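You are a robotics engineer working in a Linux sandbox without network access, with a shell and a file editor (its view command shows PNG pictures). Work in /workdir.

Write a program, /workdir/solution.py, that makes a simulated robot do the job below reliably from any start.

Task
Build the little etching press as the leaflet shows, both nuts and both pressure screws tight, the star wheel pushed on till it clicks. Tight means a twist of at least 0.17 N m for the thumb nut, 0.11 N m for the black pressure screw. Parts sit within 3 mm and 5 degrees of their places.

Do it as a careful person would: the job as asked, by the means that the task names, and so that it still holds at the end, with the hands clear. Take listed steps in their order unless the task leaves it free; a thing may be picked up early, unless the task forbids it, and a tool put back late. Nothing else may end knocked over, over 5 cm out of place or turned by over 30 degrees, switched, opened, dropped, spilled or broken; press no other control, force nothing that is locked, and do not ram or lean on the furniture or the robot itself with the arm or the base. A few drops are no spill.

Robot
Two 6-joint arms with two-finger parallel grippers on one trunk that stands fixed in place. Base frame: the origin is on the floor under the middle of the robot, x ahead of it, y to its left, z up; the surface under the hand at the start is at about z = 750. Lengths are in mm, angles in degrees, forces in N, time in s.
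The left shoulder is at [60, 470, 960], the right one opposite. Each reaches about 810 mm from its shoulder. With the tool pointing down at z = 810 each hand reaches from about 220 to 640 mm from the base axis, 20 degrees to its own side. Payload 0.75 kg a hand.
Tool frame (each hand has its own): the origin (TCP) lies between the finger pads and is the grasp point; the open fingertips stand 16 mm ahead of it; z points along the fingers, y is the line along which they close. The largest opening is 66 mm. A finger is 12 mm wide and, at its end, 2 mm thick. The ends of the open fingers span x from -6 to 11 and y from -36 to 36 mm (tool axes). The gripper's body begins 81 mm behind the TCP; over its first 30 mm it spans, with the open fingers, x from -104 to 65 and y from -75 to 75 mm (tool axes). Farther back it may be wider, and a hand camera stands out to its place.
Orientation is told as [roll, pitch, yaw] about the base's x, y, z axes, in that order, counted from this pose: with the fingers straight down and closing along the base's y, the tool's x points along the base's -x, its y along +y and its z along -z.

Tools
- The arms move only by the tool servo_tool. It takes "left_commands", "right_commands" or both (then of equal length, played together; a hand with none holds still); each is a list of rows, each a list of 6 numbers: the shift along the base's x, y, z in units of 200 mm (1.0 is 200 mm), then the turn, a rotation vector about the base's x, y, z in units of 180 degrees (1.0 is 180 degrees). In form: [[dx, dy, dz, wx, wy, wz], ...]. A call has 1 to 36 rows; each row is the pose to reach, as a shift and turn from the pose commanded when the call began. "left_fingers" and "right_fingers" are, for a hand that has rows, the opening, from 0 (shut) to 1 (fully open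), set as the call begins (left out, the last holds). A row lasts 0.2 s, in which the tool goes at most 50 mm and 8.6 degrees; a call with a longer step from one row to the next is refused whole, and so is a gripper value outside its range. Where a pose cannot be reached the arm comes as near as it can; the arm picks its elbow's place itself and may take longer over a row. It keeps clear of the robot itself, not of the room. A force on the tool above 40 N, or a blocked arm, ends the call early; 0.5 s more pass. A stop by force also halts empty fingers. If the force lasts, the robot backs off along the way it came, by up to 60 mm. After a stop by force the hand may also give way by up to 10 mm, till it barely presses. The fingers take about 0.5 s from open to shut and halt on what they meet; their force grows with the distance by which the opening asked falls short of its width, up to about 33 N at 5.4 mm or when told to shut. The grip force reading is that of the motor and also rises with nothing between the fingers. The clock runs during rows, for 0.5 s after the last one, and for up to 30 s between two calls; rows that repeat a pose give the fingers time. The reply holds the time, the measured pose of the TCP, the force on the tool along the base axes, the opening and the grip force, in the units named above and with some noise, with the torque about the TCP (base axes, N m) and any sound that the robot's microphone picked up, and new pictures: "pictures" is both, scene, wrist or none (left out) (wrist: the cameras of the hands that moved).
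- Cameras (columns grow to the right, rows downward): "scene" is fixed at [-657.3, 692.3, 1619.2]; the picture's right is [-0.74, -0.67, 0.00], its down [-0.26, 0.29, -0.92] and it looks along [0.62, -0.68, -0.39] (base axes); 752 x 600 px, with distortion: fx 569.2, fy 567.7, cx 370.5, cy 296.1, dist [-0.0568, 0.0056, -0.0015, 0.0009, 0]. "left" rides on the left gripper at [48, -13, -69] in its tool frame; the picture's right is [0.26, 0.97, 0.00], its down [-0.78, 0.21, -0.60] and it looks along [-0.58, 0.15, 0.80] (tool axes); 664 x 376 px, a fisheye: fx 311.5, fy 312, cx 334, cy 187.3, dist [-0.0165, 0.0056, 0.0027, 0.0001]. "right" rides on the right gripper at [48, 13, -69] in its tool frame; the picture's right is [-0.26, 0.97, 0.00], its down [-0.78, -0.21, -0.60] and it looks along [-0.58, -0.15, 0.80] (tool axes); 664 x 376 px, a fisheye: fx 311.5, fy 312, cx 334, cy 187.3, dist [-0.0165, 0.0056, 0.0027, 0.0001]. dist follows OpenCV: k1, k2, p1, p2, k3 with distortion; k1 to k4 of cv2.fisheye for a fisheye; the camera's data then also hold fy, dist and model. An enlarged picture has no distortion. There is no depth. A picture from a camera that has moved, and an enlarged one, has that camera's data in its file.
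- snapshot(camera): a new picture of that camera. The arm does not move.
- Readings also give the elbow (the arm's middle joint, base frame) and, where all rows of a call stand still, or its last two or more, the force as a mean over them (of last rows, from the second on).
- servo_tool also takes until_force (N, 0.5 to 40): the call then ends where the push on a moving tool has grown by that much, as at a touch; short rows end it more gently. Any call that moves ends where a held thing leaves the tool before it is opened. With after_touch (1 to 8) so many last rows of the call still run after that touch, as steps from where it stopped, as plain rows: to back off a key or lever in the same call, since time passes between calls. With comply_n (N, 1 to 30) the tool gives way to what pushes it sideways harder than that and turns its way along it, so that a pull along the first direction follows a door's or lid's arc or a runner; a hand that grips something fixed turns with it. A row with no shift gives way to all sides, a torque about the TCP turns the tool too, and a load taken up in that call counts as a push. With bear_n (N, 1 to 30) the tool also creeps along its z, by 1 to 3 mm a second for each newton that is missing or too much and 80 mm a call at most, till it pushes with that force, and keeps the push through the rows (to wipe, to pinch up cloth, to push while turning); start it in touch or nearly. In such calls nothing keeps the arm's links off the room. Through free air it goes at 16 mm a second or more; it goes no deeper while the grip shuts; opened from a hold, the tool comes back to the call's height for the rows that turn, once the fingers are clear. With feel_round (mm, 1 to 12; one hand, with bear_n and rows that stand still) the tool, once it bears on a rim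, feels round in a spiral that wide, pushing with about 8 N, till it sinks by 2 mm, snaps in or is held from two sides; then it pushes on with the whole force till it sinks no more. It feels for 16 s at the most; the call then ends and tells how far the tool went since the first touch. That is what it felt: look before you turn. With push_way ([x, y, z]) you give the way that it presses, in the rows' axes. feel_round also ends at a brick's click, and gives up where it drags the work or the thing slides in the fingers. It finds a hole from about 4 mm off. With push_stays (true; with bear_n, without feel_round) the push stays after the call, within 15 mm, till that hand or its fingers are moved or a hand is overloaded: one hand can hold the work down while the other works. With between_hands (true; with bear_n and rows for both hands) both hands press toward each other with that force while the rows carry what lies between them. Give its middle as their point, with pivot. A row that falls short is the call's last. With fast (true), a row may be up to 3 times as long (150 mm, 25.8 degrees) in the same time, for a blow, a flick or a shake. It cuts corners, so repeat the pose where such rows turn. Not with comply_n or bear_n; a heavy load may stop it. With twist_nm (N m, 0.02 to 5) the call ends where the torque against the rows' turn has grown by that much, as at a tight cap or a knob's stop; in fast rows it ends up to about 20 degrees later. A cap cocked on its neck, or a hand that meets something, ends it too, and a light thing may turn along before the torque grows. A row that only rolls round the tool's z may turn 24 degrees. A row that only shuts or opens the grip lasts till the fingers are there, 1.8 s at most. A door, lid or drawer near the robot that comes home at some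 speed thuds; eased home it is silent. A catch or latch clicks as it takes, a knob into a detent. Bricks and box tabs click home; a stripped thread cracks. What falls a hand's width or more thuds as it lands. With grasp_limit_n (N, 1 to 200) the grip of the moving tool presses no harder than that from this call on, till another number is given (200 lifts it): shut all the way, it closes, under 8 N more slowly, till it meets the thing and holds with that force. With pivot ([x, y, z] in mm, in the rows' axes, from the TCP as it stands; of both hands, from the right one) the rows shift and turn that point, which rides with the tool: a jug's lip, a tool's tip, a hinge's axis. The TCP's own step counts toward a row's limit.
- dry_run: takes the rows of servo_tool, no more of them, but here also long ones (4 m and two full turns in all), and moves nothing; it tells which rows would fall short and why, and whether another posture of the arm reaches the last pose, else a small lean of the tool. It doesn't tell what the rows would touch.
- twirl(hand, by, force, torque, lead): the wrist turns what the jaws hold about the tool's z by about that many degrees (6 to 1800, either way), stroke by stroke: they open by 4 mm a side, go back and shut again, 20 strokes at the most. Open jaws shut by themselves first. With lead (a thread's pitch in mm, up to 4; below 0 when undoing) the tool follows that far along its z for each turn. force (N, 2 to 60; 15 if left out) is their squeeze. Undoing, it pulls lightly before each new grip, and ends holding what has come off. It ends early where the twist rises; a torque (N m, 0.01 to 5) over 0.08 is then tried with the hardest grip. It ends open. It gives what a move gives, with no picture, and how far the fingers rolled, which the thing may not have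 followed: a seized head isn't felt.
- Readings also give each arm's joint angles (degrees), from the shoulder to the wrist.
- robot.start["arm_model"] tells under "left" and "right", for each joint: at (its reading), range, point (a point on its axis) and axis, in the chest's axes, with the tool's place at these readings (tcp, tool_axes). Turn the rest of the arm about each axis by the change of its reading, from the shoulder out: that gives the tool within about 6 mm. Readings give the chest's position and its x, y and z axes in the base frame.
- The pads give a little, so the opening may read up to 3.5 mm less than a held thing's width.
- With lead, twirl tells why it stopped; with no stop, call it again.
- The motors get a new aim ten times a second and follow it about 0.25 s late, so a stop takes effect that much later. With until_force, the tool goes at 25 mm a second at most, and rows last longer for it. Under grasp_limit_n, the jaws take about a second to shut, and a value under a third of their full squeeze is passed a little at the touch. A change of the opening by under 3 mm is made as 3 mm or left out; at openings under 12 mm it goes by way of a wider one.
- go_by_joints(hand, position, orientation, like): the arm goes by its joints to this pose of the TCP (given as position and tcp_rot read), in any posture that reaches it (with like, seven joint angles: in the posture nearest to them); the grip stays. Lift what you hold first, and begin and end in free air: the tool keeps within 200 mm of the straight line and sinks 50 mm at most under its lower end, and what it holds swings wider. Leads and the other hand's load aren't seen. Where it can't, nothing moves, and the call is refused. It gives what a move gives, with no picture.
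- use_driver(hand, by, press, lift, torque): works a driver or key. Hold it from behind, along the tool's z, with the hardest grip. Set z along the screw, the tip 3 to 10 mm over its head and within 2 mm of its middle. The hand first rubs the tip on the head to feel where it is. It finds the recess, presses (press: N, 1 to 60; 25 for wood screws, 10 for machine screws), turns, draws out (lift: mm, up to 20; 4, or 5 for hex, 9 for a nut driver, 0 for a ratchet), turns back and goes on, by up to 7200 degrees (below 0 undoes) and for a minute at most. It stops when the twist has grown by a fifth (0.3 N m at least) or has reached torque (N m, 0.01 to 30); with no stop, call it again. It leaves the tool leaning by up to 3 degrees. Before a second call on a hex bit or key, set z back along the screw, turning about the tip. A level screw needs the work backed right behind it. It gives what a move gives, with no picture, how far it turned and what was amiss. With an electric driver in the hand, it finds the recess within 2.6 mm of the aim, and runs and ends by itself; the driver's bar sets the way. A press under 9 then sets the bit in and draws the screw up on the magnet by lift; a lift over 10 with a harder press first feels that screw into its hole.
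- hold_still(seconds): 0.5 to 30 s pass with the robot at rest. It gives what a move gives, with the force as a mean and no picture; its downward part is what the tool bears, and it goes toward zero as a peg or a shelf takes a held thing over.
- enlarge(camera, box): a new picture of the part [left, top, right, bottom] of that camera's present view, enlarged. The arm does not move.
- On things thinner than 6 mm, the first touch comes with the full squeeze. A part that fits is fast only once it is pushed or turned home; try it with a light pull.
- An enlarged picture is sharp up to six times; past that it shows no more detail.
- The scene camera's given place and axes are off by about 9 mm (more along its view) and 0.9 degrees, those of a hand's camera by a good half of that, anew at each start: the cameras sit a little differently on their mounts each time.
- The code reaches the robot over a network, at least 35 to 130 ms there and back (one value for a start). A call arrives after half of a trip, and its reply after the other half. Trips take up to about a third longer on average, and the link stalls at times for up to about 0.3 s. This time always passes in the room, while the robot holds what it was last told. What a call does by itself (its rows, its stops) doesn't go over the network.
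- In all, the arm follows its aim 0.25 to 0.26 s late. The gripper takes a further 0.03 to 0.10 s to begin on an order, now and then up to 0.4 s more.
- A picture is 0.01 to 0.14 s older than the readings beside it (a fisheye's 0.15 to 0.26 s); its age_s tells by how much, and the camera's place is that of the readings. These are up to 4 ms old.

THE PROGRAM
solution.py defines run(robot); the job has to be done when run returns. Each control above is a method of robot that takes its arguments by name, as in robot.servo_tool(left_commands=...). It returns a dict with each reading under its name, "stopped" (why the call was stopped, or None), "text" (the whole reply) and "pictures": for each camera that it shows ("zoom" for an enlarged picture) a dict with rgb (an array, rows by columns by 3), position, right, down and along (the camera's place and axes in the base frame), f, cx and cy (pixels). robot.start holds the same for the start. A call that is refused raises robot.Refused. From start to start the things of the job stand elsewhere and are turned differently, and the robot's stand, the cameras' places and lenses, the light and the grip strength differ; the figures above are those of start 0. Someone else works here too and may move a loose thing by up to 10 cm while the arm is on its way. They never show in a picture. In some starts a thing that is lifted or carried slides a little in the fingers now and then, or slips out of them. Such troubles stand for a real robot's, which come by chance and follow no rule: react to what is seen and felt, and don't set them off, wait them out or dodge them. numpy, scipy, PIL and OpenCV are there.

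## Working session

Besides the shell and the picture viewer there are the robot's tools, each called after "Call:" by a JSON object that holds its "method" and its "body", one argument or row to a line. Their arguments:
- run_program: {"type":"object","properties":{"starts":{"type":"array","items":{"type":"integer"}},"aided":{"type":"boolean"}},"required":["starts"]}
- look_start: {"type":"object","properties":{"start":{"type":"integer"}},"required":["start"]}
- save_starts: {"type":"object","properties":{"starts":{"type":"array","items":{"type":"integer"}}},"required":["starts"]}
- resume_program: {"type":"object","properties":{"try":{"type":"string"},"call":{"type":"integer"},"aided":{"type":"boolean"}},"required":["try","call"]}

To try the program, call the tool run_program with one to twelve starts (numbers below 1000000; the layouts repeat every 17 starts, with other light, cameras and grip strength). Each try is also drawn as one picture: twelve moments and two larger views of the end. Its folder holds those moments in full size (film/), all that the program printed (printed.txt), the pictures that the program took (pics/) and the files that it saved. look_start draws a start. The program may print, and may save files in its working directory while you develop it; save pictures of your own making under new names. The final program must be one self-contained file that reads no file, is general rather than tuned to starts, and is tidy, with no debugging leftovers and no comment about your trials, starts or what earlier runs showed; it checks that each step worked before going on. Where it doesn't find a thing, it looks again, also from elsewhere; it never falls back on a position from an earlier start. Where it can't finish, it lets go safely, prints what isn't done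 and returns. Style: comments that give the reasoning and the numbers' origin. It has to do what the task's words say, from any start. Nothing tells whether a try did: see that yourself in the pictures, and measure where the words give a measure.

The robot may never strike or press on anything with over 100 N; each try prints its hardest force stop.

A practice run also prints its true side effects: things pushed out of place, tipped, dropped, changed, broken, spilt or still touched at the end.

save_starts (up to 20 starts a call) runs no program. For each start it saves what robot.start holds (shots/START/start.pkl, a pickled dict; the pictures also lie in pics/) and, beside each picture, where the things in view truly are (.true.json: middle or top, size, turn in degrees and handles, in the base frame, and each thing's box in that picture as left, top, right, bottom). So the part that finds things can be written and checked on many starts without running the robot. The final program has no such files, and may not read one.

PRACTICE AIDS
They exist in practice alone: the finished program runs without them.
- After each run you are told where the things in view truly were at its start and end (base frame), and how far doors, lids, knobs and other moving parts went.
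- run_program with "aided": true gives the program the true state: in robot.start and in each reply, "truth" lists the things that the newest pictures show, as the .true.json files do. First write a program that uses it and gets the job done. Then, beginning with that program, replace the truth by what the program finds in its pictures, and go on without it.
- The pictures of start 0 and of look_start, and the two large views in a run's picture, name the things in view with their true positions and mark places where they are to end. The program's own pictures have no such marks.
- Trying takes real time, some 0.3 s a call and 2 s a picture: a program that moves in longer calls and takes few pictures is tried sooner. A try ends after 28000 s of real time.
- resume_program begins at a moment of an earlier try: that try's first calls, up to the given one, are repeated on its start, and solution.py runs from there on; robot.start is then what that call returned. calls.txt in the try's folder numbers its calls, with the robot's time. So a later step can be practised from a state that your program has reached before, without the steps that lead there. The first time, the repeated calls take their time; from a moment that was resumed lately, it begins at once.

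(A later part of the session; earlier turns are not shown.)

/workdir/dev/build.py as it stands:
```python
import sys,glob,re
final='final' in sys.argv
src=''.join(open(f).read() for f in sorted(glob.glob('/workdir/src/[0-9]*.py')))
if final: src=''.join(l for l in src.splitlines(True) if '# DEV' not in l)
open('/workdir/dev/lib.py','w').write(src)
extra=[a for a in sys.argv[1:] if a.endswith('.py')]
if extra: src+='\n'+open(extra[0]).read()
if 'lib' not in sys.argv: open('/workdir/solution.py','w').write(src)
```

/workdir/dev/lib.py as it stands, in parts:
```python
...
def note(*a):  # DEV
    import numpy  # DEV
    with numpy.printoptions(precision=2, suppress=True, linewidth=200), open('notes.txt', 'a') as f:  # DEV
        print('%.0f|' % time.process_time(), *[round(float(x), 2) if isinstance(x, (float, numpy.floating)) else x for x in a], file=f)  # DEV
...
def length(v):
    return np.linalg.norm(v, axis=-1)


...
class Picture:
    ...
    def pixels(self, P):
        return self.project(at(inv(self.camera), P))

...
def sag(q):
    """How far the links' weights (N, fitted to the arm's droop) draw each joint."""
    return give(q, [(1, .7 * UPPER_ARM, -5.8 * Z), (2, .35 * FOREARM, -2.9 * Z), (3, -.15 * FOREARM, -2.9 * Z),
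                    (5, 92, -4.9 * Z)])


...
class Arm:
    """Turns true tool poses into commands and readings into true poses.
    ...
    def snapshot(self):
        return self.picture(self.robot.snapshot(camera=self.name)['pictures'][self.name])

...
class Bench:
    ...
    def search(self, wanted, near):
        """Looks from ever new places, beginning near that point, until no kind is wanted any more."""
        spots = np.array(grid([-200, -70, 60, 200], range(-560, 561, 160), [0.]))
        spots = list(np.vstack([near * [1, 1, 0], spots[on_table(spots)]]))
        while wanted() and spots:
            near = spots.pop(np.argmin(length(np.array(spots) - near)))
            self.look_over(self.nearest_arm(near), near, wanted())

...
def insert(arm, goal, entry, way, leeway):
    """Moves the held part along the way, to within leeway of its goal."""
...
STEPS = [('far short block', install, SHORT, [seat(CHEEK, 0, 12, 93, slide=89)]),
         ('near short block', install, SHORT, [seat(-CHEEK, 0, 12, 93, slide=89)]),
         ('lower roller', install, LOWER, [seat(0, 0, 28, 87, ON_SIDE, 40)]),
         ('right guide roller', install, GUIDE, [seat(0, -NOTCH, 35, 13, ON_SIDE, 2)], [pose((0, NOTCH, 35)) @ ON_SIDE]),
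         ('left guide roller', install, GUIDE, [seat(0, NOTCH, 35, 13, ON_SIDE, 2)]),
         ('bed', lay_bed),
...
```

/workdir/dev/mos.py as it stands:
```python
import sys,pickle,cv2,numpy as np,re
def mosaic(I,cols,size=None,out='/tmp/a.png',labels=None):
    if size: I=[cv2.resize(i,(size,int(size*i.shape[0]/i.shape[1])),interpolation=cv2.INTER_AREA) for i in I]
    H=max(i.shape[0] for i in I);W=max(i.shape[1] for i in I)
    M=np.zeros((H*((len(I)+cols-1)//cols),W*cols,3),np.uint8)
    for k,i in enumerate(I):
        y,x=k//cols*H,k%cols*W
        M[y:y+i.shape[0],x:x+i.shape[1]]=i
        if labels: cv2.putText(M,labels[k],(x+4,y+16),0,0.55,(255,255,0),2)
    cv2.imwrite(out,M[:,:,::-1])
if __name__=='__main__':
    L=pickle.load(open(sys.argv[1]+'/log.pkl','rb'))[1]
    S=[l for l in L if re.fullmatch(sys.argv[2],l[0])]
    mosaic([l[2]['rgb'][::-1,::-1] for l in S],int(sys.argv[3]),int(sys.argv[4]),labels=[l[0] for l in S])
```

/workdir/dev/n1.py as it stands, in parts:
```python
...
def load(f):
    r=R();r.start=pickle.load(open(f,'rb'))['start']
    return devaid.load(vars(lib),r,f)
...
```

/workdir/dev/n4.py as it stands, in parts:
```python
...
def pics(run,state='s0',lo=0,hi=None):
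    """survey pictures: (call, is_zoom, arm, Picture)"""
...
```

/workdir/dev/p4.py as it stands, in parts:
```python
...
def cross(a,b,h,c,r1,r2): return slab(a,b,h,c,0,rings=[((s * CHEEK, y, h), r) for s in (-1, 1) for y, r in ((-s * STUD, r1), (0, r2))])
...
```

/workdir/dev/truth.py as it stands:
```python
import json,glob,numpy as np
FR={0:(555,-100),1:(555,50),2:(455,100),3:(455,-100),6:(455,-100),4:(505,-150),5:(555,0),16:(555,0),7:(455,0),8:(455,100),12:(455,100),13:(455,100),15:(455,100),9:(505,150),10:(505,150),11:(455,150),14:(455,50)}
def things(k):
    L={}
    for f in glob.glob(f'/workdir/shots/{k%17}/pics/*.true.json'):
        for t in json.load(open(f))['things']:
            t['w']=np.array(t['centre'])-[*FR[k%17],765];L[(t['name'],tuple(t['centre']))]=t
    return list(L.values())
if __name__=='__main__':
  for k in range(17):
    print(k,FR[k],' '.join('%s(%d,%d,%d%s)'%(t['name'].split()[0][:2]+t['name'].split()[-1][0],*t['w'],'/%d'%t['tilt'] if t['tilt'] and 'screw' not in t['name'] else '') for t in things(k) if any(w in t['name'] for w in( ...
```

View /tmp/a.png

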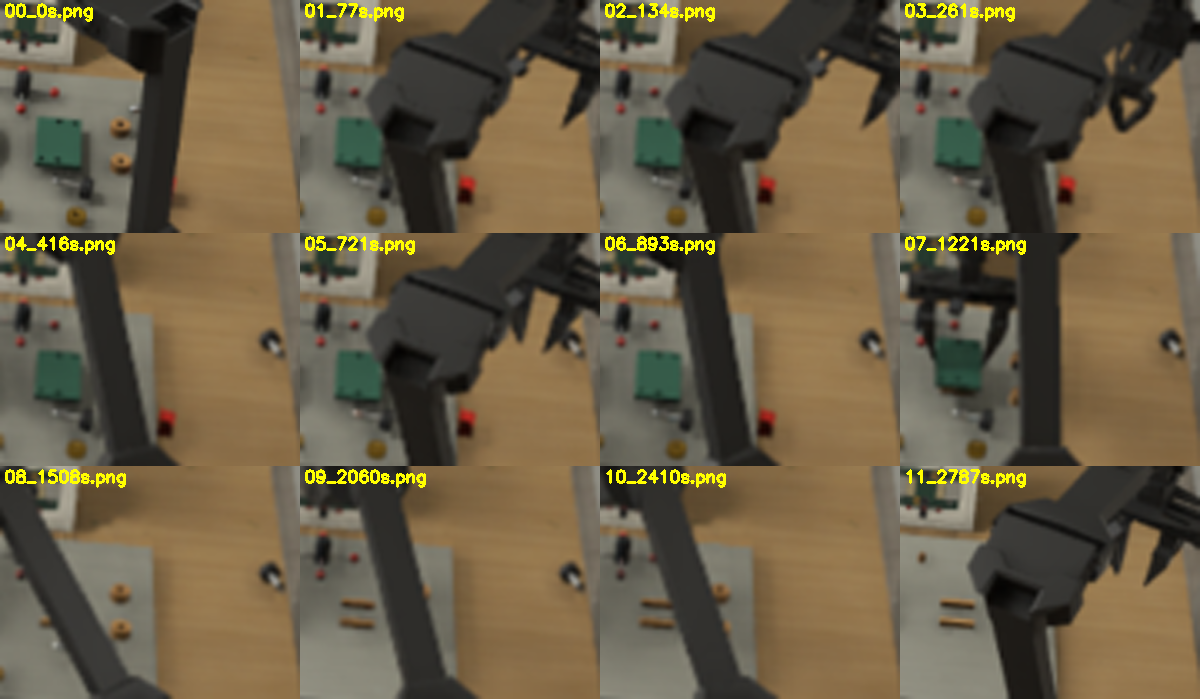

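```bash
cd /workdir/dev; cat > x_watch.py <<'E'
def run(robot):
    import sys; sys.path.insert(0, '/workdir/dev'); import devaid
    bench=devaid.load(globals(),robot,'/workdir/runs/044_start67/s0.pkl')
    def watch():
        r=robot.snapshot(camera='scene');T=r.get('truth') or []
        T=T.get('things',T) if isinstance(T,dict) else T
        note('WATCH',[(x['centre'],x.get('yaw'),x.get('tilt')) for x in T if 'screw' in x['name']])
    call=Arm.call
    def call2(self,control,**a):
        call(self,control,**a);note('t',self.reply['t'],control,self.heard);watch()
    Arm.call=call2
    watch()
    for k in range(1):
        _, action, *details = STEPS[k]
        action(bench, *details)
    for k in range(6): bench.arms[0].call('hold_still',seconds=10)
E
python build.py x_watch.py; cat > /tmp/t.py <<'E'
import sys;sys.path.insert(0,'/workdir/dev')
from n1 import *
import glob
np.set_printoptions(precision=2)
for f in sorted(glob.glob('/workdir/runs/045_*/play.pkl')):
    L=pickle.load(open(f,'rb'))
    for name in('left','right'):
      for k in (0,1):
        S=[l for l in L if l[0]==name and l[1]==k];b,s0,g,a,q,s=[np.array([l[i] for l in S]) for i in range(3,9)]
        r=a+sag(q)-q;mv=q-b;out=[]
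        for j in (0,1,2,4):
            p,m=r[mv[:,j]>.04,j],r[mv[:,j]<-.04,j]
            out.append('j%d play %.2f off %5.2f sd %.2f'%(j,(np.median(p)-np.median(m))/2,(np.median(p)+np.median(m))/2,(p.std()+m.std())/2))
        print(f.split('/')[-2][4:],name[0],k,' | '.join(out))
E
python /tmp/t.py
```

```text
start1 l 0 j0 play 0.19 off  0.03 sd 0.09 | j1 play 0.65 off  0.03 sd 0.52 | j2 play 0.20 off  0.17 sd 0.37 | j4 play 0.04 off -0.06 sd 0.27
start1 l 1 j0 play 0.24 off  0.06 sd 0.08 | j1 play 0.60 off -0.01 sd 0.19 | j2 play 0.32 off  0.07 sd 0.18 | j4 play 0.01 off -0.08 sd 0.18
start1 r 0 j0 play 0.24 off -0.05 sd 0.09 | j1 play 0.64 off  0.06 sd 0.41 | j2 play 0.19 off  0.06 sd 0.34 | j4 play -0.02 off -0.05 sd 0.19
start1 r 1 j0 play 0.24 off -0.00 sd 0.09 | j1 play 0.58 off  0.06 sd 0.09 | j2 play 0.39 off  0.00 sd 0.18 | j4 play 0.08 off -0.02 sd 0.18
start11 l 0 j0 play 0.23 off  0.06 sd 0.19 | j1 play 0.56 off  0.09 sd 0.57 | j2 play -0.02 off -0.30 sd 0.51 | j4 play -0.17 off -0.00 sd 0.31
start11 l 1 j0 play 0.21 off -0.01 sd 0.15 | j1 play 0.60 off -0.05 sd 0.14 | j2 play 0.37 off  0.07 sd 0.32 | j4 play -0.01 off -0.01 sd 0.17
start11 r 0 j0 play 0.29 off -0.08 sd 0.13 | j1 play 0.58 off -0.03 sd 0.37 | j2 play -0.04 off  0.12 sd 0.46 | j4 play -0.03 off  0.03 sd 0.31
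start11 r 1 j0 play 0.23 off -0.01 sd 0.11 | j1 play 0.58 off -0.08 sd 0.35 | j2 play 0.32 off  0.00 sd 0.26 | j4 play -0.04 off  0.02 sd 0.20
start16 l 0 j0 play 0.20 off -0.07 sd 0.10 | j1 play 0.61 off -0.03 sd 0.52 | j2 play 0.05 off  0.17 sd 0.47 | j4 play -0.10 off -0.06 sd 0.35
start16 l 1 j0 play 0.21 off  0.02 sd 0.10 | j1 play 0.60 off  0.00 sd 0.18 | j2 play 0.30 off -0.08 sd 0.14 | j4 play -0.02 off  0.15 sd 0.15
start16 r 0 j0 play 0.31 off -0.01 sd 0.10 | j1 play 0.59 off  0.01 sd 0.40 | j2 play 0.08 off  0.11 sd 0.37 | j4 play -0.14 off  0.04 sd 0.23
start16 r 1 j0 play 0.25 off -0.04 sd 0.14 | j1 play 0.60 off  0.09 sd 0.21 | j2 play 0.36 off -0.06 sd 0.22 | j4 play 0.03 off  0.06 sd 0.20
start2 l 0 j0 play 0.22 off  0.02 sd 0.09 | j1 play 0.57 off  0.20 sd 0.41 | j2 play -0.18 off -0.36 sd 0.42 | j4 play -0.27 off  0.05 sd 0.38
start2 l 1 j0 play 0.25 off -0.04 sd 0.15 | j1 play 0.55 off  0.06 sd 0.16 | j2 play 0.34 off  0.03 sd 0.34 | j4 play 0.07 off -0.04 sd 0.21
start2 r 0 j0 play 0.30 off  0.02 sd 0.11 | j1 play 0.55 off  0.08 sd 0.42 | j2 play 0.03 off -0.27 sd 0.45 | j4 play -0.08 off  0.07 sd 0.33
start2 r 1 j0 play 0.26 off -0.01 sd 0.13 | j1 play 0.60 off -0.05 sd 0.11 | j2 play 0.37 off -0.00 sd 0.18 | j4 play 0.06 off  0.00 sd 0.19
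start4 l 0 j0 play 0.29 off  0.02 sd 0.10 | j1 play 0.60 off  0.09 sd 0.36 | j2 play 0.05 off -0.15 sd 0.47 | j4 play 0.03 off  0.07 sd 0.30
start4 l 1 j0 play 0.32 off  0.08 sd 0.09 | j1 play 0.65 off  0.04 sd 0.25 | j2 play 0.37 off -0.05 sd 0.26 | j4 play 0.04 off  0.06 sd 0.20
start4 r 0 j0 play 0.22 off  0.02 sd 0.08 | j1 play 0.63 off -0.09 sd 0.49 | j2 play 0.21 off  0.13 sd 0.43 | j4 play -0.10 off -0.08 sd 0.26
start4 r 1 j0 play 0.24 off  0.01 sd 0.07 | j1 play 0.62 off -0.07 sd 0.37 | j2 play 0.37 off  0.05 sd 0.25 | j4 play 0.00 off  0.06 sd 0.21
start67 l 0 j0 play 0.23 off  0.01 sd 0.08 | j1 play 0.77 off -0.06 sd 0.50 | j2 play 0.23 off  0.13 sd 0.37 | j4 play 0.03 off -0.11 sd 0.24
start67 l 1 j0 play 0.20 off -0.03 sd 0.09 | j1 play 0.63 off -0.02 sd 0.12 | j2 play 0.36 off  0.14 sd 0.16 | j4 play -0.02 off -0.12 sd 0.12
start67 r 0 j0 play 0.28 off -0.02 sd 0.07 | j1 play 0.66 off  0.03 sd 0.40 | j2 play 0.17 off  0.01 sd 0.36 | j4 play -0.03 off  0.02 sd 0.26
start67 r 1 j0 play 0.29 off  0.03 sd 0.07 | j1 play 0.59 off -0.04 sd 0.09 | j2 play 0.41 off  0.04 sd 0.22 | j4 play 0.07 off -0.01 sd 0.16
start7 l 0 j0 play 0.19 off  0.03 sd 0.08 | j1 play 0.60 off  0.01 sd 0.52 | j2 play 0.01 off  0.12 sd 0.48 | j4 play -0.13 off -0.09 sd 0.33
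start7 l 1 j0 play 0.23 off -0.07 sd 0.12 | j1 play 0.56 off  0.02 sd 0.35 | j2 play 0.34 off  0.08 sd 0.25 | j4 play 0.01 off -0.02 sd 0.17
start7 r 0 j0 play 0.25 off  0.00 sd 0.13 | j1 play 0.66 off  0.14 sd 0.37 | j2 play 0.19 off -0.13 sd 0.31 | j4 play -0.08 off  0.10 sd 0.23
start7 r 1 j0 play 0.25 off  0.01 sd 0.11 | j1 play 0.61 off  0.09 sd 0.19 | j2 play 0.32 off -0.07 sd 0.21 | j4 play 0.04 off  0.02 sd 0.18
start9 l 0 j0 play 0.22 off -0.01 sd 0.09 | j1 play 0.65 off -0.03 sd 0.53 | j2 play 0.07 off -0.22 sd 0.54 | j4 play -0.10 off -0.02 sd 0.30
start9 l 1 j0 play 0.22 off -0.00 sd 0.17 | j1 play 0.61 off -0.02 sd 0.17 | j2 play 0.37 off  0.05 sd 0.25 | j4 play -0.02 off -0.07 sd 0.20
start9 r 0 j0 play 0.27 off  0.01 sd 0.10 | j1 play 0.57 off  0.03 sd 0.53 | j2 play 0.13 off  0.02 sd 0.36 | j4 play -0.11 off -0.08 sd 0.27
start9 r 1 j0 play 0.25 off -0.04 sd 0.26 | j1 play 0.59 off  0.10 sd 0.28 | j2 play 0.34 off -0.08 sd 0.23 | j4 play 0.07 off -0.13 sd 0.17
```

Call:
{"method": "resume_program", "body": {
  "try": "044_start67",
  "call": 286,
  "aided": true
}}

```text
start 67: the program ran to its end; ended at 482 s after 51 calls; force stops 0; side effects: minipress screw1 on the floor; picture: runs/046_start67/film.png
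truly, at the start (base frame, mm): short bearing block middle [346.0, 129.0, 766.0], turned 123.0 degrees; tall bearing block middle [428.0, -400.0, 773.0], turned -147.0 degrees; guide roller middle [480.0, 290.0, 775.0], turned -90.0 degrees; short bearing block middle [361.0, 351.0, 766.0], turned -115.0 degrees; tall bearing block middle [347.0, -415.0, 772.0], turned 87.0 degrees; guide roller middle [480.0, 355.0, 775.0], turned -90.0 degrees; lower roller middle [485.0, 200.0, 782.0], turned -90.0 degrees; long-shafted roller middle [484.0, -200.0, 782.0], turned -90.0 degrees; little press bed middle [610.0, 280.0, 773.0], turned -90.0 degrees; felt pad middle [385.0, 0.0, 772.0], turned -90.0 degrees; crosshead middle [500.0, -295.0, 773.0], turned -90.0 degrees; thumb nut middle [374.0, -272.0, 767.0], turned -117.0 degrees; thumb nut middle [613.0, -430.0, 759.0], turned 102.0 degrees; black pressure screw middle [345.0, -316.0, 774.0], turned 83.0 degrees; black pressure screw middle [576.0, -362.0, 774.0], turned 32.0 degrees; little star wheel middle [666.0, -335.0, 778.0], turned 89.0 degrees
truly, at the end (base frame, mm): short bearing block middle [594.0, 0.0, 782.0], turned 90.0 degrees; tall bearing block middle [428.0, -400.0, 773.0], turned -147.0 degrees; guide roller middle [480.0, 290.0, 775.0], turned -90.0 degrees; short bearing block middle [361.0, 351.0, 766.0], turned -115.0 degrees; tall bearing block middle [347.0, -415.0, 772.0], turned 87.0 degrees; lower roller middle [485.0, 200.0, 782.0], turned -90.0 degrees; long-shafted roller middle [484.0, -200.0, 782.0], turned -90.0 degrees; little press bed middle [610.0, 280.0, 773.0], turned -90.0 degrees; felt pad middle [385.0, 0.0, 772.0], turned -90.0 degrees; crosshead middle [500.0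, -295.0, 773.0], turned -90.0 degrees; thumb nut middle [374.0, -272.0, 767.0], turned -117.0 degrees; thumb nut middle [613.0, -430.0, 759.0], turned 102.0 degrees; black pressure screw middle [578.0, -361.0, 775.0], turned 25.0 degrees; little star wheel middle [666.0, -335.0, 778.0], turned 89.0 degrees; little press frame middle [555.0, 0.0, 825.0], turned -90.0 degrees; little press work board middle [500.0, 0.0, 763.0], turned -90.0 degrees
```

```bash
cd /workdir/runs; grep "WATCH\|| t \|shut\|near\|take" 046_start67/notes.txt | cut -c1-140 | awk '/WATCH/{if($0!=p){s=$0; sub(/^[0-9]*\|/,"",s); if(s!=q)print s; q=s}; next} {print}' | head -60
```

```text
 WATCH [([345.0, -316.0, 774.0], 83.0, 90), ([576.0, -362.0, 774.0], 32.0, 90)]
3| plan short bearing block [-194.2   350.59    1.62] take [ 0. inf] finish [17.31 16.71] direct [inf inf] best [23.62   inf]
3| plan short bearing block [-208.88  129.16    1.75] take [0.   2.56] finish [17.31 16.71] direct [21.59   inf] best [21.59   inf]
3| take left short bearing block lean 49.98 t 379.4
3| t 382.6 servo_tool 
3| t 389.2 servo_tool 
3| t 392.2 servo_tool 
3|   near 20 [-0.38  0.14  1.12 -0.06  0.2  -0.41]
4| t 394.4 servo_tool 
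4|   near 7 [-1.1  -0.52 -0.28 -0.08  0.1  -0.07]
4| t 396.1 servo_tool 
4| t 397.2 servo_tool 
 WATCH [([248.0, -312.0, 704.0], 21.0, 77), ([578.0, -361.0, 775.0], 25.0, 90)]
4|   shut 26.9 28.0 32.8 [-0.39 -0.81 -0.07  0.13 -0.02  0.14]
4| t 399.7 servo_tool thud, thud, thud
 WATCH [([356.0, -351.0, 25.0], -175.0, 180), ([578.0, -361.0, 775.0], 25.0, 90)]
4| t 406.3 servo_tool thud, thud, thud
4| t 408.6 servo_tool thud, thud, thud
4| t 410.1 servo_tool thud, thud, thud
4| t 411.6 servo_tool thud, thud, thud
4| t 413.3 servo_tool thud, thud, thud
4| t 414.8 servo_tool thud, thud, thud
4| t 417.3 servo_tool thud, thud, thud
5| t 428.4 hold_still thud, thud, thud
5| t 439.0 hold_still thud, thud, thud
5| t 449.7 hold_still thud, thud, thud
5| t 460.4 hold_still thud, thud, thud
5| t 471.1 hold_still thud, thud, thud
5| t 481.8 hold_still thud, thud, thud
```

```bash
cd /workdir/dev; cat > /tmp/t.py <<'E'
import sys;sys.path.insert(0,'/workdir/dev')
from n1 import *
np.set_printoptions(precision=2)
L=pickle.load(open('/workdir/runs/045_start7/play.pkl','rb'))
for k in (0,1):
  S=[l for l in L if l[0]=='left' and l[1]==k];b,s0,g,a,q,s=[np.array([l[i] for l in S]) for i in range(3,9)]
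  r=a+sag(q)-q;J=[1,2,4]
  for i in range(1,26): print('want',(g-b)[i,J],'daim',(a[i]-a[i-1])[J],'moved',(q-b)[i,J],'resid',r[i,J])
  print()
E
python /tmp/t.py
```

```text
want [-0.17 -0.49  0.67] daim [-0.88 -1.37  1.27] moved [ 0.03 -1.18  1.06] resid [-0.62  0.44 -0.32]
want [-0.35 -0.37 -0.06] daim [-0.51 -1.28  0.13] moved [-0.13 -0.86 -0.12] resid [-1.    0.02 -0.06]
want [-0.34  0.34  0.02] daim [ 0.06  0.67 -0.02] moved [-0.14  0.16 -0.01] resid [-0.79  0.54 -0.08]
want [-0.09 -0.05 -0.04] daim [ 0.29 -0.84 -0.04] moved [-0.16 -0.2   0.21] resid [-0.35 -0.1  -0.32]
want [ 0.31  0.1  -0.44] daim [ 1.43  0.67 -0.25] moved [ 0.01  0.74 -0.91] resid [ 1.08 -0.17  0.33]
want [-0.25  0.27  0.65] daim [-1.93  0.8   0.42] moved [ 0.1  -0.19  1.03] resid [-0.95  0.82 -0.28]
want [ 0.05  0.42 -0.46] daim [ 1.42 -0.15 -0.24] moved [ 0.03  0.13 -0.25] resid [ 0.44  0.53 -0.27]
want [-0.7   0.65 -0.18] daim [-1.92  0.59 -0.04] moved [-0.54  0.44 -0.36] resid [-0.94  0.68  0.05]
want [-0.65 -0.39 -0.02] daim [-0.3  -1.43 -0.17] moved [-0.57 -0.18 -0.26] resid [-0.68 -0.57  0.14]
want [-0.34  0.25  0.63] daim [-0.08  1.07  0.56] moved [-0.35  0.66  0.31] resid [-0.41 -0.16  0.39]
want [-0.56  0.56  0.16] daim [-0.92  1.19 -0.1 ] moved [-0.94  1.2  -0.09] resid [-0.4  -0.17  0.38]
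want [0.1  0.06 0.23] daim [ 1.1   0.59 -0.05] moved [-0.02  0.64 -0.14] resid [ 0.72 -0.22  0.47]
want [ 0.1  -0.37 -0.38] daim [-0.2  -0.41 -0.92] moved [-0.03  0.05 -0.37] resid [ 0.54 -0.67 -0.08]
want [ 0.1  -0.19  0.66] daim [0.34 0.02 0.87] moved [ 0.01 -0.04  0.19] resid [ 0.88 -0.62  0.6 ]
want [0.28 0.88 1.14] daim [0.   1.86 0.65] moved [0.08 0.59 1.33] resid [ 0.8   0.65 -0.09]
want [-0.22 -0.43  0.07] daim [-1.44 -1.33  0.22] moved [-0.22 -0.04  0.14] resid [-0.42 -0.65 -0.  ]
want [ 0.18 -0.68 -0.51] daim [ 1.37 -0.5  -0.64] moved [ 0.16 -0.54 -0.74] resid [ 0.8  -0.61  0.1 ]
want [ 0.1  -0.63 -0.43] daim [-0.1  -0.38 -0.64] moved [ 0.07 -0.34 -0.69] resid [ 0.63 -0.65  0.16]
want [ 0.15  0.03 -0.11] daim [-0.06  0.42 -0.34] moved [ 0.04 -0.34  0.08] resid [ 0.53  0.12 -0.26]
want [ 0.15 -0.18  0.38] daim [ 0.39 -0.76  0.77] moved [ 0.33 -0.57  0.69] resid [ 0.6  -0.07 -0.18]
want [-0.12 -0.25 -0.44] daim [-1.32 -0.54 -0.36] moved [-0.14  0.08 -0.59] resid [-0.59 -0.69  0.05]
want [ 0.51  0.24 -0.  ] daim [ 1.51  1.19 -0.12] moved [-0.08  0.9  -0.07] resid [ 1.   -0.41 -0.  ]
want [ 0.14 -0.35  0.25] daim [-0.09 -0.41  0.38] moved [ 0.31 -0.92  0.86] resid [ 0.61  0.1  -0.49]
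want [ 0.49 -0.51  0.54] daim [ 0.47 -0.97  1.13] moved [ 0.01 -0.08  0.19] resid [ 1.08 -0.78  0.45]
want [ 0.49 -0.5   0.52] daim [-0.18  0.03  0.14] moved [ 0.23 -0.68  0.86] resid [ 0.68 -0.07 -0.27]

want [ 0.24 -0.45  0.63] daim [ 1.41 -0.42  0.65] moved [ 0.12 -0.33  0.64] resid [ 0.54 -0.37  0.06]
want [ 0.67  0.58 -0.05] daim [ 0.91  1.43 -0.24] moved [ 0.84  0.43 -0.01] resid [ 0.61  0.62 -0.17]
want [0.14 0.16 0.13] daim [ 0.14 -0.09  0.4 ] moved [0.16 0.1  0.23] resid [ 0.58  0.42 -0.  ]
want [ 0.57  0.15 -0.2 ] daim [ 0.4  -0.01 -0.27] moved [0.43 0.01 0.02] resid [ 0.55  0.39 -0.29]
want [-0.1  -0.09 -0.46] daim [-1.43 -0.95 -0.3 ] moved [-0.2  -0.38 -0.42] resid [-0.67 -0.18 -0.16]
want [ 0.1  -0.18  0.59] daim [ 1.38 -0.36  0.85] moved [ 0.05 -0.12  0.55] resid [ 0.65 -0.42  0.13]
want [ 0.54 -0.04  0.09] daim [0.3  0.13 0.03] moved [ 0.2   0.04 -0.22] resid [ 0.75 -0.33  0.38]
want [-0.04 -0.17  0.11] daim [-1.57 -0.31 -0.14] moved [-0.31 -0.12  0.29] resid [-0.51 -0.52 -0.04]
want [-0.01 -0.03 -0.04] daim [-0.1   0.13  0.11] moved [-0.13  0.04 -0.05] resid [-0.48 -0.43  0.11]
want [-0.06  0.14 -0.09] daim [ 0.    0.83 -0.27] moved [-0.02  0.09 -0.15] resid [-0.46  0.31 -0.01]
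want [0.57 0.58 0.1 ] daim [1.8  0.74 0.25] moved [0.55 0.8  0.  ] resid [0.79 0.24 0.23]
want [-0.24  0.11 -0.08] daim [-1.63  0.24 -0.41] moved [-0.22  0.06 -0.14] resid [-0.62  0.41 -0.03]
want [-0.47 -0.13  0.31] daim [-0.26 -0.8   0.41] moved [-0.36 -0.03  0.28] resid [-0.53 -0.36  0.1 ]
want [-0.18 -0.26  0.09] daim [-0.43 -0.37  0.12] moved [-0.36 -0.67  0.1 ] resid [-0.6  -0.06  0.12]
want [ 2.1   0.3  -0.22] daim [ 3.29  0.73 -0.43] moved [ 2.34 -0.06 -0.11] resid [ 0.36  0.72 -0.21]
want [-0.38 -0.44 -0.09] daim [-1.16 -1.41  0.04] moved [-0.03 -0.5  -0.13] resid [-0.77 -0.19 -0.03]
want [-0.25 -0.39  0.1 ] daim [-0.26 -0.66  0.26] moved [-0.33 -0.6   0.16] resid [-0.7  -0.25  0.08]
want [0.4  0.42 0.09] daim [1.7  1.04 0.11] moved [0.47 0.32 0.22] resid [ 0.53  0.47 -0.03]
want [-0.39  0.64  0.26] daim [-1.34  0.43  0.36] moved [0.07 0.09 0.53] resid [-0.87  0.8  -0.2 ]
want [-0.65 -0.37  0.2 ] daim [-0.55 -1.64  0.53] moved [-0.77 -0.28  0.13] resid [-0.66 -0.55  0.21]
want [ 0.05  0.1  -0.31] daim [ 1.31  1.02 -0.62] moved [ 0.24 -0.06 -0.31] resid [ 0.41  0.52 -0.1 ]
want [-0.04  0.67 -0.53] daim [-0.02  0.4  -0.5 ] moved [ 0.05  0.27 -0.5 ] resid [ 0.33  0.65 -0.09]
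want [-0.16 -0.11  0.14] daim [-1.27 -1.23  0.37] moved [-0.38 -0.03  0.01] resid [-0.56 -0.54  0.26]
want [-0.31  0.26  0.27] daim [-0.35  1.17  0.11] moved [-0.39  0.37  0.17] resid [-0.52  0.26  0.2 ]
want [ 0.23 -0.01 -0.12] daim [ 1.16 -0.02 -0.39] moved [-0.04  0.04 -0.24] resid [0.69 0.2  0.05]
```

```bash
cd /workdir/runs; grep -l "left the" */notes.txt | while read f; do echo == $f; grep -n "left the" -B3 $f | grep -v pic | cut -c1-210 | head -8; done; grep -n "left the" -A60 044_start62/notes.txt | grep "identify\|adopt" | cut -c1-200 | head; grep -c . 044_start62/notes.txt
```

```text
== 024_start2/notes.txt
598-72|   inspect crosshead 2 0.78 611 slid [-0.16 -1.17 -0.54 -0.14  0.03 -0.04] w 57.5 at [ -57.72 -298.78   31.92] TRUE [ -58 -299   32] yaw -90.0 tilt 0
600-72| put [inf, 5.0] False [-116.  -98.   -5.] lean 0.18
601:72| TROUBLE the right arm was stopped: stopped in row 10 (right hand): the held thing left the tool; the commanded pose is now the measured one
== 042_start13/notes.txt
678-111| ODD {'head pan, tilt': [2.6, 52.0]}
679-111|   shut 53.6 54.0 6.1 [ 1.02 -0.78 -0.18  0.21  0.05  0.24]
680-111| ODD {'head pan, tilt': [2.6, 52.0]}
681:111| TROUBLE the left arm was stopped: stopped in row 8 (left hand): the held thing left the tool; the commanded pose is now the measured one
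--
708-114| ODD {'head pan, tilt': [2.6, 52.0]}
709-114|   shut 53.5 54.0 7.8 [ 1.18 -0.05 -0.31 -0.09  0.23 -0.43]
710-114| ODD {'head pan, tilt': [2.6, 52.0]}
== 044_start62/notes.txt
521-117|   inspect crosshead 3 0.87 816 slid [-0.29 -0.52 -0.09 -0.42  0.16  0.19] w 57.4 at [ -57.13 -297.3    30.64] TRUE [ -57 -297   30] yaw -90.0 tilt 1
523-117| put [inf, 5.0] False [-150. -120.   -5.] lean 0.43
524:117| TROUBLE the right arm was stopped: stopped in row 9 (right hand): the held thing left the tool; the commanded pose is now the measured one
525-118| identify [ -91.  -224.1    5. ] [('cross', None)]
526-119| identify [69.51  0.48  5.  ] [('cross', None)]
527-119| identify [72.85 53.94  5.  ] [('cross', None)]
528-119| identify [ -90.39 -224.9     5.  ] [('cross', None)]
529-120| identify [ 217.17 -252.47    5.  ] [('cross', None)]
530-120| identify [ -91.3  -224.35    5.  ] [('cross', None)]
531-121| identify [ -90.93 -225.16    5.  ] [('cross', None)]
532-122| identify [ -86.52 -231.18    5.  ] [('cross', None)]
533-123| identify [ -90.36 -225.1     5.  ] [('cross', None)]
534-124| identify [ 199.46 -238.83    5.  ] [('cross', None)]
573
```

```bash
cd /workdir/runs; python - <<'E'
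import re,glob
import numpy as np
for f in sorted(glob.glob('04[2-4]*/notes.txt')):
    prev=''
    for l in open(f):
        m=re.search(r'inspect (.*?) \d+ [\d.]+ \d+ slid \[([^\]]*)\]',l)
        if m:
            v=np.array(m[2].split(),float)
            if (np.abs(v[:3]).max()>3 or np.abs(v[3:]).max()>6) and 'nut' not in l and 'screw' not in l and 'star' not in l: print(f[:12],m[1],v,'after',prev.split('|')[1].split()[0])
        if 'pic' not in l: prev=l
E
```

```text
042_start3/n short bearing block [ 1.   -0.65 -3.34  1.9   0.05  0.4 ] after shut
042_start3/n short bearing block [-6.93  0.14  3.26  2.37 30.59  1.41] after put
042_start3/n short bearing block [ 1.77  0.45 -3.92 -0.75 -5.56  0.58] after put
042_start3/n short bearing block [-0.32  0.07 -1.33 -0.04  6.64  0.36] after put
042_start3/n short bearing block [ 2.27  0.31 -5.05 -0.12  6.66  0.45] after put
042_start7/n bed [-3.11 -0.02 -0.98  0.12  1.43 -0.08] after put
044_start51/ bed [ 4.69  0.36 -2.4   0.88 -0.4  -0.36] after shut
044_start51/ tall bearing block [-5.05  0.53 -1.1  -1.43 11.58  0.25] after shut
044_start51/ tall bearing block [ 10.25   0.03   0.33   2.87 -22.86  -0.19] after put
044_start51/ tall bearing block [-4.15 -0.15  3.09 -0.2  11.96  0.71] after put
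044_start52/ bed [ 1.82  0.53 -5.37 -0.19 -0.01  0.96] after shut
044_start52/ felt [-2.88 -0.66  6.01 -0.19 -0.01  0.87] after shut
044_start52/ bed [ 0.58  1.   -3.91  1.3   2.28  1.27] after shut
044_start52/ bed [ 0.33  1.23 -4.26  1.15  2.85  0.89] after shut
044_start55/ bed [-3.03 -0.05  3.63 -0.1  -2.53  0.09] after put
044_start55/ felt [-2.26  0.32  3.2   0.56  0.6  -0.55] after shut
044_start55/ tall bearing block [-0.36 -0.09  3.53 -0.38  0.98  0.08] after put
044_start58/ bed [-3.32  0.19 -0.35  0.05  0.99  0.06] after put
044_start62/ bed [ 5.81 -0.34  0.18 -1.13  0.48  0.21] after shut
044_start62/ bed [ 3.94 -0.6   0.42 -1.85 -0.03  0.16] after put
044_start62/ bed [ 3.9  -0.5   0.28 -1.39  0.04  0.  ] after put
044_start64/ bed [ 4.14  0.01  0.38  0.04 -0.01  0.08] after put
044_start64/ bed [ 5.57  0.39 -0.69  1.64  0.47 -0.26] after put
044_start64/ felt [-3.710e+00  7.700e-01  1.290e+00  1.880e+00  1.592e+01 -1.000e-02] after in
044_start65/ bed [ 5.19 -0.14 -0.55 -0.09  0.28 -0.14] after shut
044_start65/ bed [ 4.29 -0.14  0.02 -1.46 -0.32  0.36] after put
044_start65/ bed [ 3.42 -0.27 -0.2   0.03  0.24 -0.29] after in
044_start65/ bed [ 3.54 -0.23  0.82 -0.76 -0.2   0.  ] after put
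```

```bash
cd /workdir/dev; grep -n "SAVED" ../runs/044_start62/notes.txt | tail -1 | cut -c1-100; cat > /tmp/t.py <<'E'
import sys;sys.path.insert(0,'/workdir/dev')
from n4 import *
from mos import mosaic
I=[];L=[];C=[]
for n,z,b,arm,p in pics('044_start62','s10',lo=600,hi=2000):
    c=np.array([-90,-226,11.]);uv=p.pixels(c)
    if z and length(uv-p.size/2)<100 and n>=680: I.append(p.rgb);L.append(f'{n} {arm.name}');C.append(p)
print(L);pickle.dump(C,open('/tmp/cross.pkl','wb'))
mosaic(I[-6:],3,400,labels=L[-6:])
E
python /tmp/t.py
```

```text
510:116| SAVED near tall block 10 527 t 758.8 265.0 MB 229
['688 left', '729 left', '734 left', '746 right', '750 right', '754 right', '774 right', '810 left']
```

View /tmp/a.png

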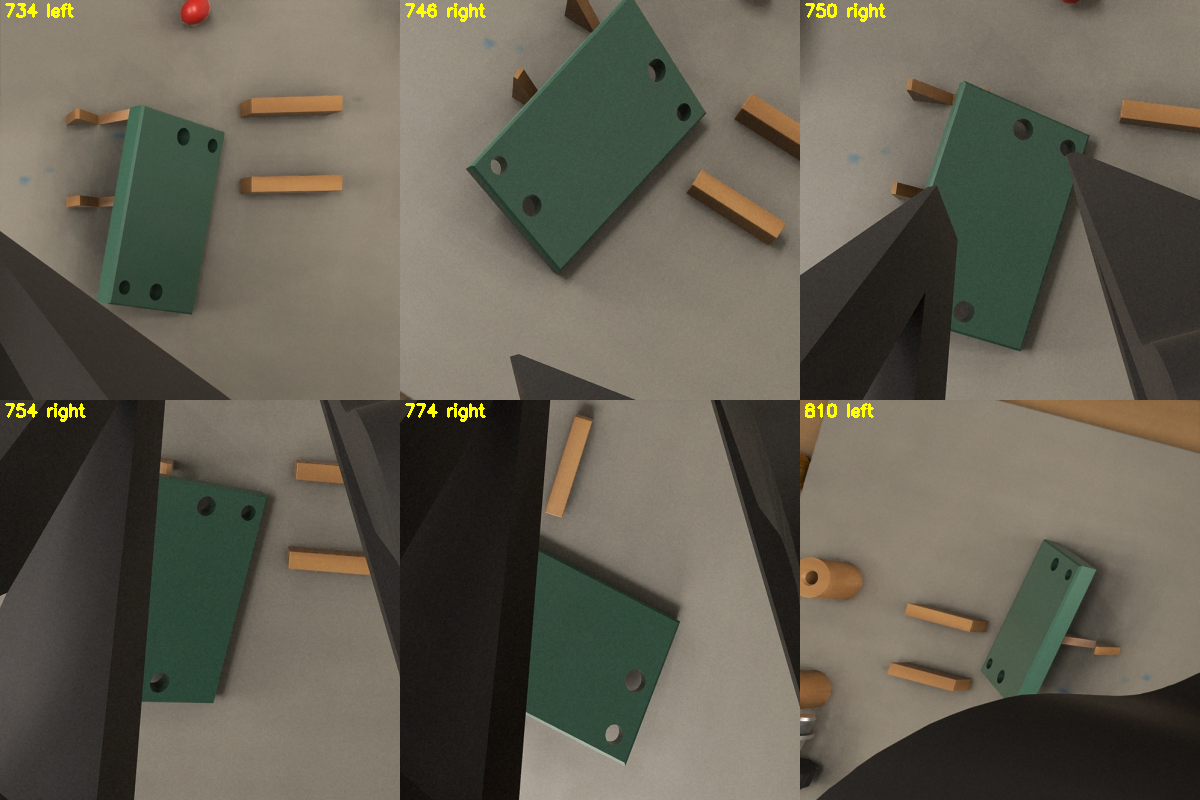

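```bash
cd /workdir/runs; sed -n 635,702p 044_start51/notes.txt | grep -v "  in \|near\|  at " | cut -c1-215; grep "adopt tall" 044_start51/notes.txt
```

```text
122| plan tall bearing block [-204.31  101.84    8.8 ] take [0. 0.] finish [3.55 0.02] direct [ inf 0.15] best [ inf 0.15]
122| take right tall bearing block lean 8.01 t 1008.2
124|   locate tall bearing block [0.08, 0.12, 0.12, 0.12] 0.01 566 moved [-2.21 -2.47  1.35 -0.15  2.77 -2.84] at [-201.61  102.92   10.16] TRUE [-197  130    8] yaw 53.0 tilt 0
124|      pic 127
124|   locate tall bearing block [0.08, 0.09, 0.11, 0.11] 0.01 559 moved [-2.1  -2.52  1.12  0.2   2.33 -2.52] at [-201.54  103.04    9.94] TRUE [-197  130    8] yaw 53.0 tilt 0
124|      pic 128
126|   locate tall bearing block [0.19, 0.3, 0.3, 0.3, 0.58] 0.28 832 moved [  11.    -28.2    21.53 -177.34    0.81   -0.27] at [-197.43  130.8     4.88] TRUE [-197  130    8] yaw 53.0 tilt 0
126|      pic 129
126| TROUBLE the tall bearing block is not where it was
128| plan tall bearing block [-197.43  130.8     4.88] take [0.   1.02] finish [3.55 0.02] direct [inf inf] best [ 9.96 14.19]
128| take left tall bearing block lean 32.14 t 758.6
130|   locate tall bearing block [0.47, 0.53, 0.53, 0.57, 0.69] 0.37 666 moved [ -0.67 -16.5   10.78 -92.26  -1.18   0.56] at [-198.76  127.36    7.59] TRUE [-197  130    8] yaw 53.0 tilt 0
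130|      pic 130
130| TROUBLE the tall bearing block lies otherwise than was planned for
131| plan tall bearing block [-198.76  127.36    7.59] take [0.   0.72] finish [3.55 0.02] direct [3.83 7.04] best [3.83 7.04]
131| take left tall bearing block lean 22.38 t 1037.3
131|   locate tall bearing block [0.57, 0.62, 0.62, 0.62] 0.36 743 moved [ -0.01  -2.24   1.53 -10.81   0.52  -0.78] at [-198.07  128.48    7.76] TRUE [-197  130    8] yaw 53.0 tilt 0
131|      pic 131
132|   locate tall bearing block [0.52, 0.52, 0.52, 0.57] 0.32 714 moved [-0.18 -0.2  -0.92  0.84  0.13 -1.07] at [-198.43  127.72    7.21] TRUE [-197  130    8] yaw 53.0 tilt 0
132|      pic 132
132|   shut 17.5 18.8 32.9 [-1.18  0.82 -0.91  0.04 -0.13 -0.19]
134|   inspect tall bearing block 94 0.56 606 slid [-5.05  0.53 -1.1  -1.43 11.58  0.25] w 17.5 at [-200.73  126.21   30.76] TRUE [-199  130   30] yaw 53.0 tilt 0
134|      pic 133
134| put [6.3] True [-39.05   0.2   90.7 ] lean 58.79
137|   inspect tall bearing block 94 0.56 387 slid [ 10.25   0.03   0.33   2.87 -22.86  -0.19] w 17.5 at [-35.16   0.82 145.95] TRUE [-35   0 144] yaw -91.0 tilt 72
137|      pic 134
138|   track [0.8, 0.8] 364 [ 0.43 -0.   -0.08 -0.05 -0.05 -0.05] TRUE none
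138|      pic 135
138| put [8.7] True [-38.57   0.03  94.7 ] lean 75.65
141|   inspect tall bearing block 94 0.57 382 slid [-0.04  0.03 -1.37 -0.2  -0.53 -0.21] w 17.5 at [-38.61   3.16 133.03] TRUE [-39   0 131] yaw -89.0 tilt 88
141|      pic 136
141|   track [0.74, 0.74] 335 [ 0.58  0.38 -0.09 -0.01 -0.09  0.14] TRUE none
141|      pic 137
141|     felt round 8.97
141|     felt round 9.03
141| TROUBLE the tall bearing block does not go in
144| put [11.2, 6.6] False [-157.15  110.      9.  ] lean 10.88
144|   inspect tall bearing block 3 0.62 389 slid [-4.15 -0.15  3.09 -0.2  11.96  0.71] w 17.5 at [-168.32  109.6    31.48] TRUE [-169  110   31] yaw 180.0 tilt 2
144|      pic 138
144| put [7.8, 6.8] False [-97.15 110.     9.  ] lean 22.81
145|   inspect tall bearing block 3 0.61 389 slid [-0.08 -0.02 -0.16 -0.21  0.47 -0.1 ] w 17.5 at [-108.38  109.96   38.95] TRUE [-109  110   38] yaw -180.0 tilt 10
145|      pic 139
145|   inspect tall bearing block 3 0.6 385 slid [ 0.04 -0.02 -0.04 -0.13 -0.05 -0.04] w 17.5 at [-108.9   109.35   11.47] TRUE [-110  109   10] yaw -180.0 tilt 11
145|      pic 140
146|   locate tall bearing block [0.61, 0.64, 0.66, 0.66] 0.49 716 moved [ 0.37  1.76  0.12  1.5   0.99 -0.35] at [-110.11  109.4    10.42] TRUE [-109  110    8] yaw -179.0 tilt 0
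146|      pic 141
146| plan tall bearing block [-110.11  109.4    10.42] take [0.02 0.08] finish [4.42 0.03] direct [4.58 1.55] best [4.58 1.55]
146| take right tall bearing block lean 31.5 t 1032.0
147|   locate tall bearing block [0.55, 0.52, 0.52, 0.55, 0.81] 0.77 545 moved [  -0.26  -14.53   12.14    0.94 -128.92 -125.57] at [-109.02  109.79    8.77] TRUE [-109  110    8] yaw -179.0 tilt 0
147|      pic 142
147| TROUBLE the tall bearing block lies otherwise than was planned for
21|   adopt tall bearing block [-204.31  101.84    8.8 ] 0.86 245 []
59|   adopt tall bearing block [-118.37 -432.31   -2.5 ] 0.76 195 []
```

```bash
cd /workdir/runs; grep -n "dry run" -B2 -A1 044_start65/notes.txt | cut -c1-420 | head -14; for k in 52 55; do grep -n "screw does not go in" -B14 044_start$k/notes.txt | grep -v pic | cut -c1-170; done;  grep -n "squarely" -B7 044_start52/notes.txt | grep -v pic | cut -c1-190
```

```text
1205-193|      pic 250
1206-193| put [21.2] True [-47.24  -1.99  70.2 ] lean 52.65
1207:193| dry run refuses [-76.69  62.64  52.49  43.61  52.14 -82.76] [-75.74  47.68  86.13  71.48  55.29  57.14] 31 left hand would fall short: row 29, 30, 31 (row 29: the arm would meet the robot's body; short by 10.0 mm and 0.0 degrees; no clear posture reaches the last pose from here; it does with the tool turned by [6.0, -11.0, 9.0] degrees about the base axes)
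1208-193| TROUBLE there is no way to bring the star wheel
1209-193| put [23.6] True [-47.24  -1.99  70.2 ] lean 53.91
1210:193| dry run refuses [-76.7   62.69  52.23  43.5   52.26 -82.67] [-74.52  44.06  94.52  83.63  46.41  34.72] 29 left hand would fall short: row 27, 28, 29 (row 27: the arm would meet the robot's body; short by 13.0 mm and 0.0 degrees; no clear posture reaches the last pose from here; it does with the tool turned by [-1.0, -14.0, 4.0] degrees about the base axes)
1211-193| TROUBLE there is no way to bring the star wheel
1212-193| put [25.5] True [-47.24  -1.99  70.2 ] lean 52.65
1213:193| dry run refuses [-76.65  62.64  52.24  43.46  52.23 -82.66] [-75.74  47.68  86.13  71.48  55.29  57.14] 31 left hand would fall short: row 29, 30, 31 (row 29: the arm would meet the robot's body; short by 10.0 mm and 0.0 degrees; no clear posture reaches the last pose from here; it does with the tool turned by [6.0, -11.0, 9.0] degrees about the base axes)
1214-193| TROUBLE there is no way to bring the star wheel
1215-193| put [27.9] True [-47.24  -1.99  70.2 ] lean 53.91
1216:194| dry run refuses [-76.68  62.58  52.26  43.55  52.16 -82.71] [-74.52  44.06  94.52  83.63  46.41  34.72] 29 left hand would fall short: row 27, 28, 29 (row 27: the arm would meet the robot's body; short by 13.0 mm and 0.0 degrees; no clear posture reaches the last pose from here; it does with the tool turned by [-1.0, -14.0, 4.0] degrees about the base axes)
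1217-194| TROUBLE there is no way to bring the star wheel
1218-194| put [29.8] True [-47.24  -1.99  70.2 ] lean 52.65
1469-167|   track [0.75, 0.75] 659 [ 1.64 -1.6  -0.24  0.04 -0.06  0.38] TRUE none
1471-167|     in 14.0 [3.04 1.03 3.24] [-0.65 -0.8   0.11] [-2.5  2.8  1.1]
1472-167|     in 11.0 [ 0.02 -0.02 -0.78] [-0.22  0.28  0.03] [-3.8  6.2  0. ]
1473-167|     in 8.5 [-0.31 -0.29  0.46] [ 0.05 -0.22  0.21] [ 0.8 -0.7  1.7]
1474-167|     in 0.3 [ 1.18 -1.46  4.49] [-0.56 -0.58 -0.11] [-1.  -0.7  5.7]
1475-167|     in -0.7 [ 1.41 -1.49  5.43] [-0.37 -0.5  -0.17] [-2.9  1.9  5.3]
1476-167|     in -2.7 [ 2.85 -1.46  7.7 ] [-0.48 -1.13 -0.17] [-0.8  0.1  5.5]
1477-167|     felt round 5.02
1478-167|     in -0.7 [ 1.85 -1.68  5.43] [-0.56 -0.91 -0.13] [-0.4  0.9  6. ]
1479-167|     felt round 4.97
1480-167|     in -0.7 [ 3.1  -1.8   5.59] [-0.17 -0.73 -0.14] [0.5 0.2 5.4]
1481-167|     in 19.0 [-0.22 -1.15 -2.29] [-0.09 -0.02 -0.03] [ 1.5 -2.  -3. ]
1482:167| TROUBLE the pressure screw does not go in
980-139|   track [0.78, 0.78] 248 [ 2.1   0.94  0.06 -0.    0.02 -0.09] TRUE none
982-139|     in 14.0 [ 0.63 -1.49  0.81] [-0.04  0.15 -0.11] [0.2 0.4 2.5]
983-139|     in 11.0 [-0.18 -0.62  0.23] [ 0.05 -0.32 -0.18] [0.2 0.8 2.3]
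984-139|     in 8.5 [-0.82 -0.31 -0.27] [-0.17  0.08 -0.03] [-5.2 -4.2  1.4]
985-139|     in 0.3 [0.99 2.08 4.61] [ 0.16 -0.46  0.43] [-0.8  1.3  4.5]
986-139|     in -0.7 [1.04 1.14 5.43] [ 0.22 -0.47  0.12] [-1.2 -0.6  4.3]
987-139|     in -2.7 [2.38 1.74 7.25] [ 0.38 -0.84  0.39] [-1.1  1.2  6.1]
988-139|     felt round 4.57
989-139|     in -0.7 [3.   1.99 5.28] [ 0.49 -0.75  0.06] [0.6 1.5 5.7]
990-139|     felt round 4.53
991-139|     in -0.7 [2.71 1.48 5.27] [ 0.07 -0.76  0.27] [ 1.2 -1.5  4.9]
992-139|     in 19.0 [-0.7   1.31 -2.86] [-0.04  0.14  0.08] [ 1.   0.5 -3.7]
993:139| TROUBLE the pressure screw does not go in
462-94|   locate bed [0.9, 0.9, 0.9, 0.9] 0.82 259 moved [ 0.6   0.11 -0.17  0.15  0.3   0.39] at [-0.56 -0.9  48.4 ] TRUE [-1 -2 46] yaw -91.0 tilt 0
464-94|   near 7 [-0.32  0.9   0.63 -0.13  0.02 -0.02]
465-94|   at [ 1.3  -1.19 -2.22  0.3   0.3  -0.11]
466-94|   at [-0.92  0.7   2.34 -0.21  0.02 -0.11]
467-94|   at [ 1.73 -1.5  -6.53  0.28  0.09 -0.03]
468-94|   shut 0.0 58 22.4 [ 2.59 -2.75 -9.11  0.67  0.18  0.07]
469:95| TROUBLE the fingers have not shut squarely on the part
```

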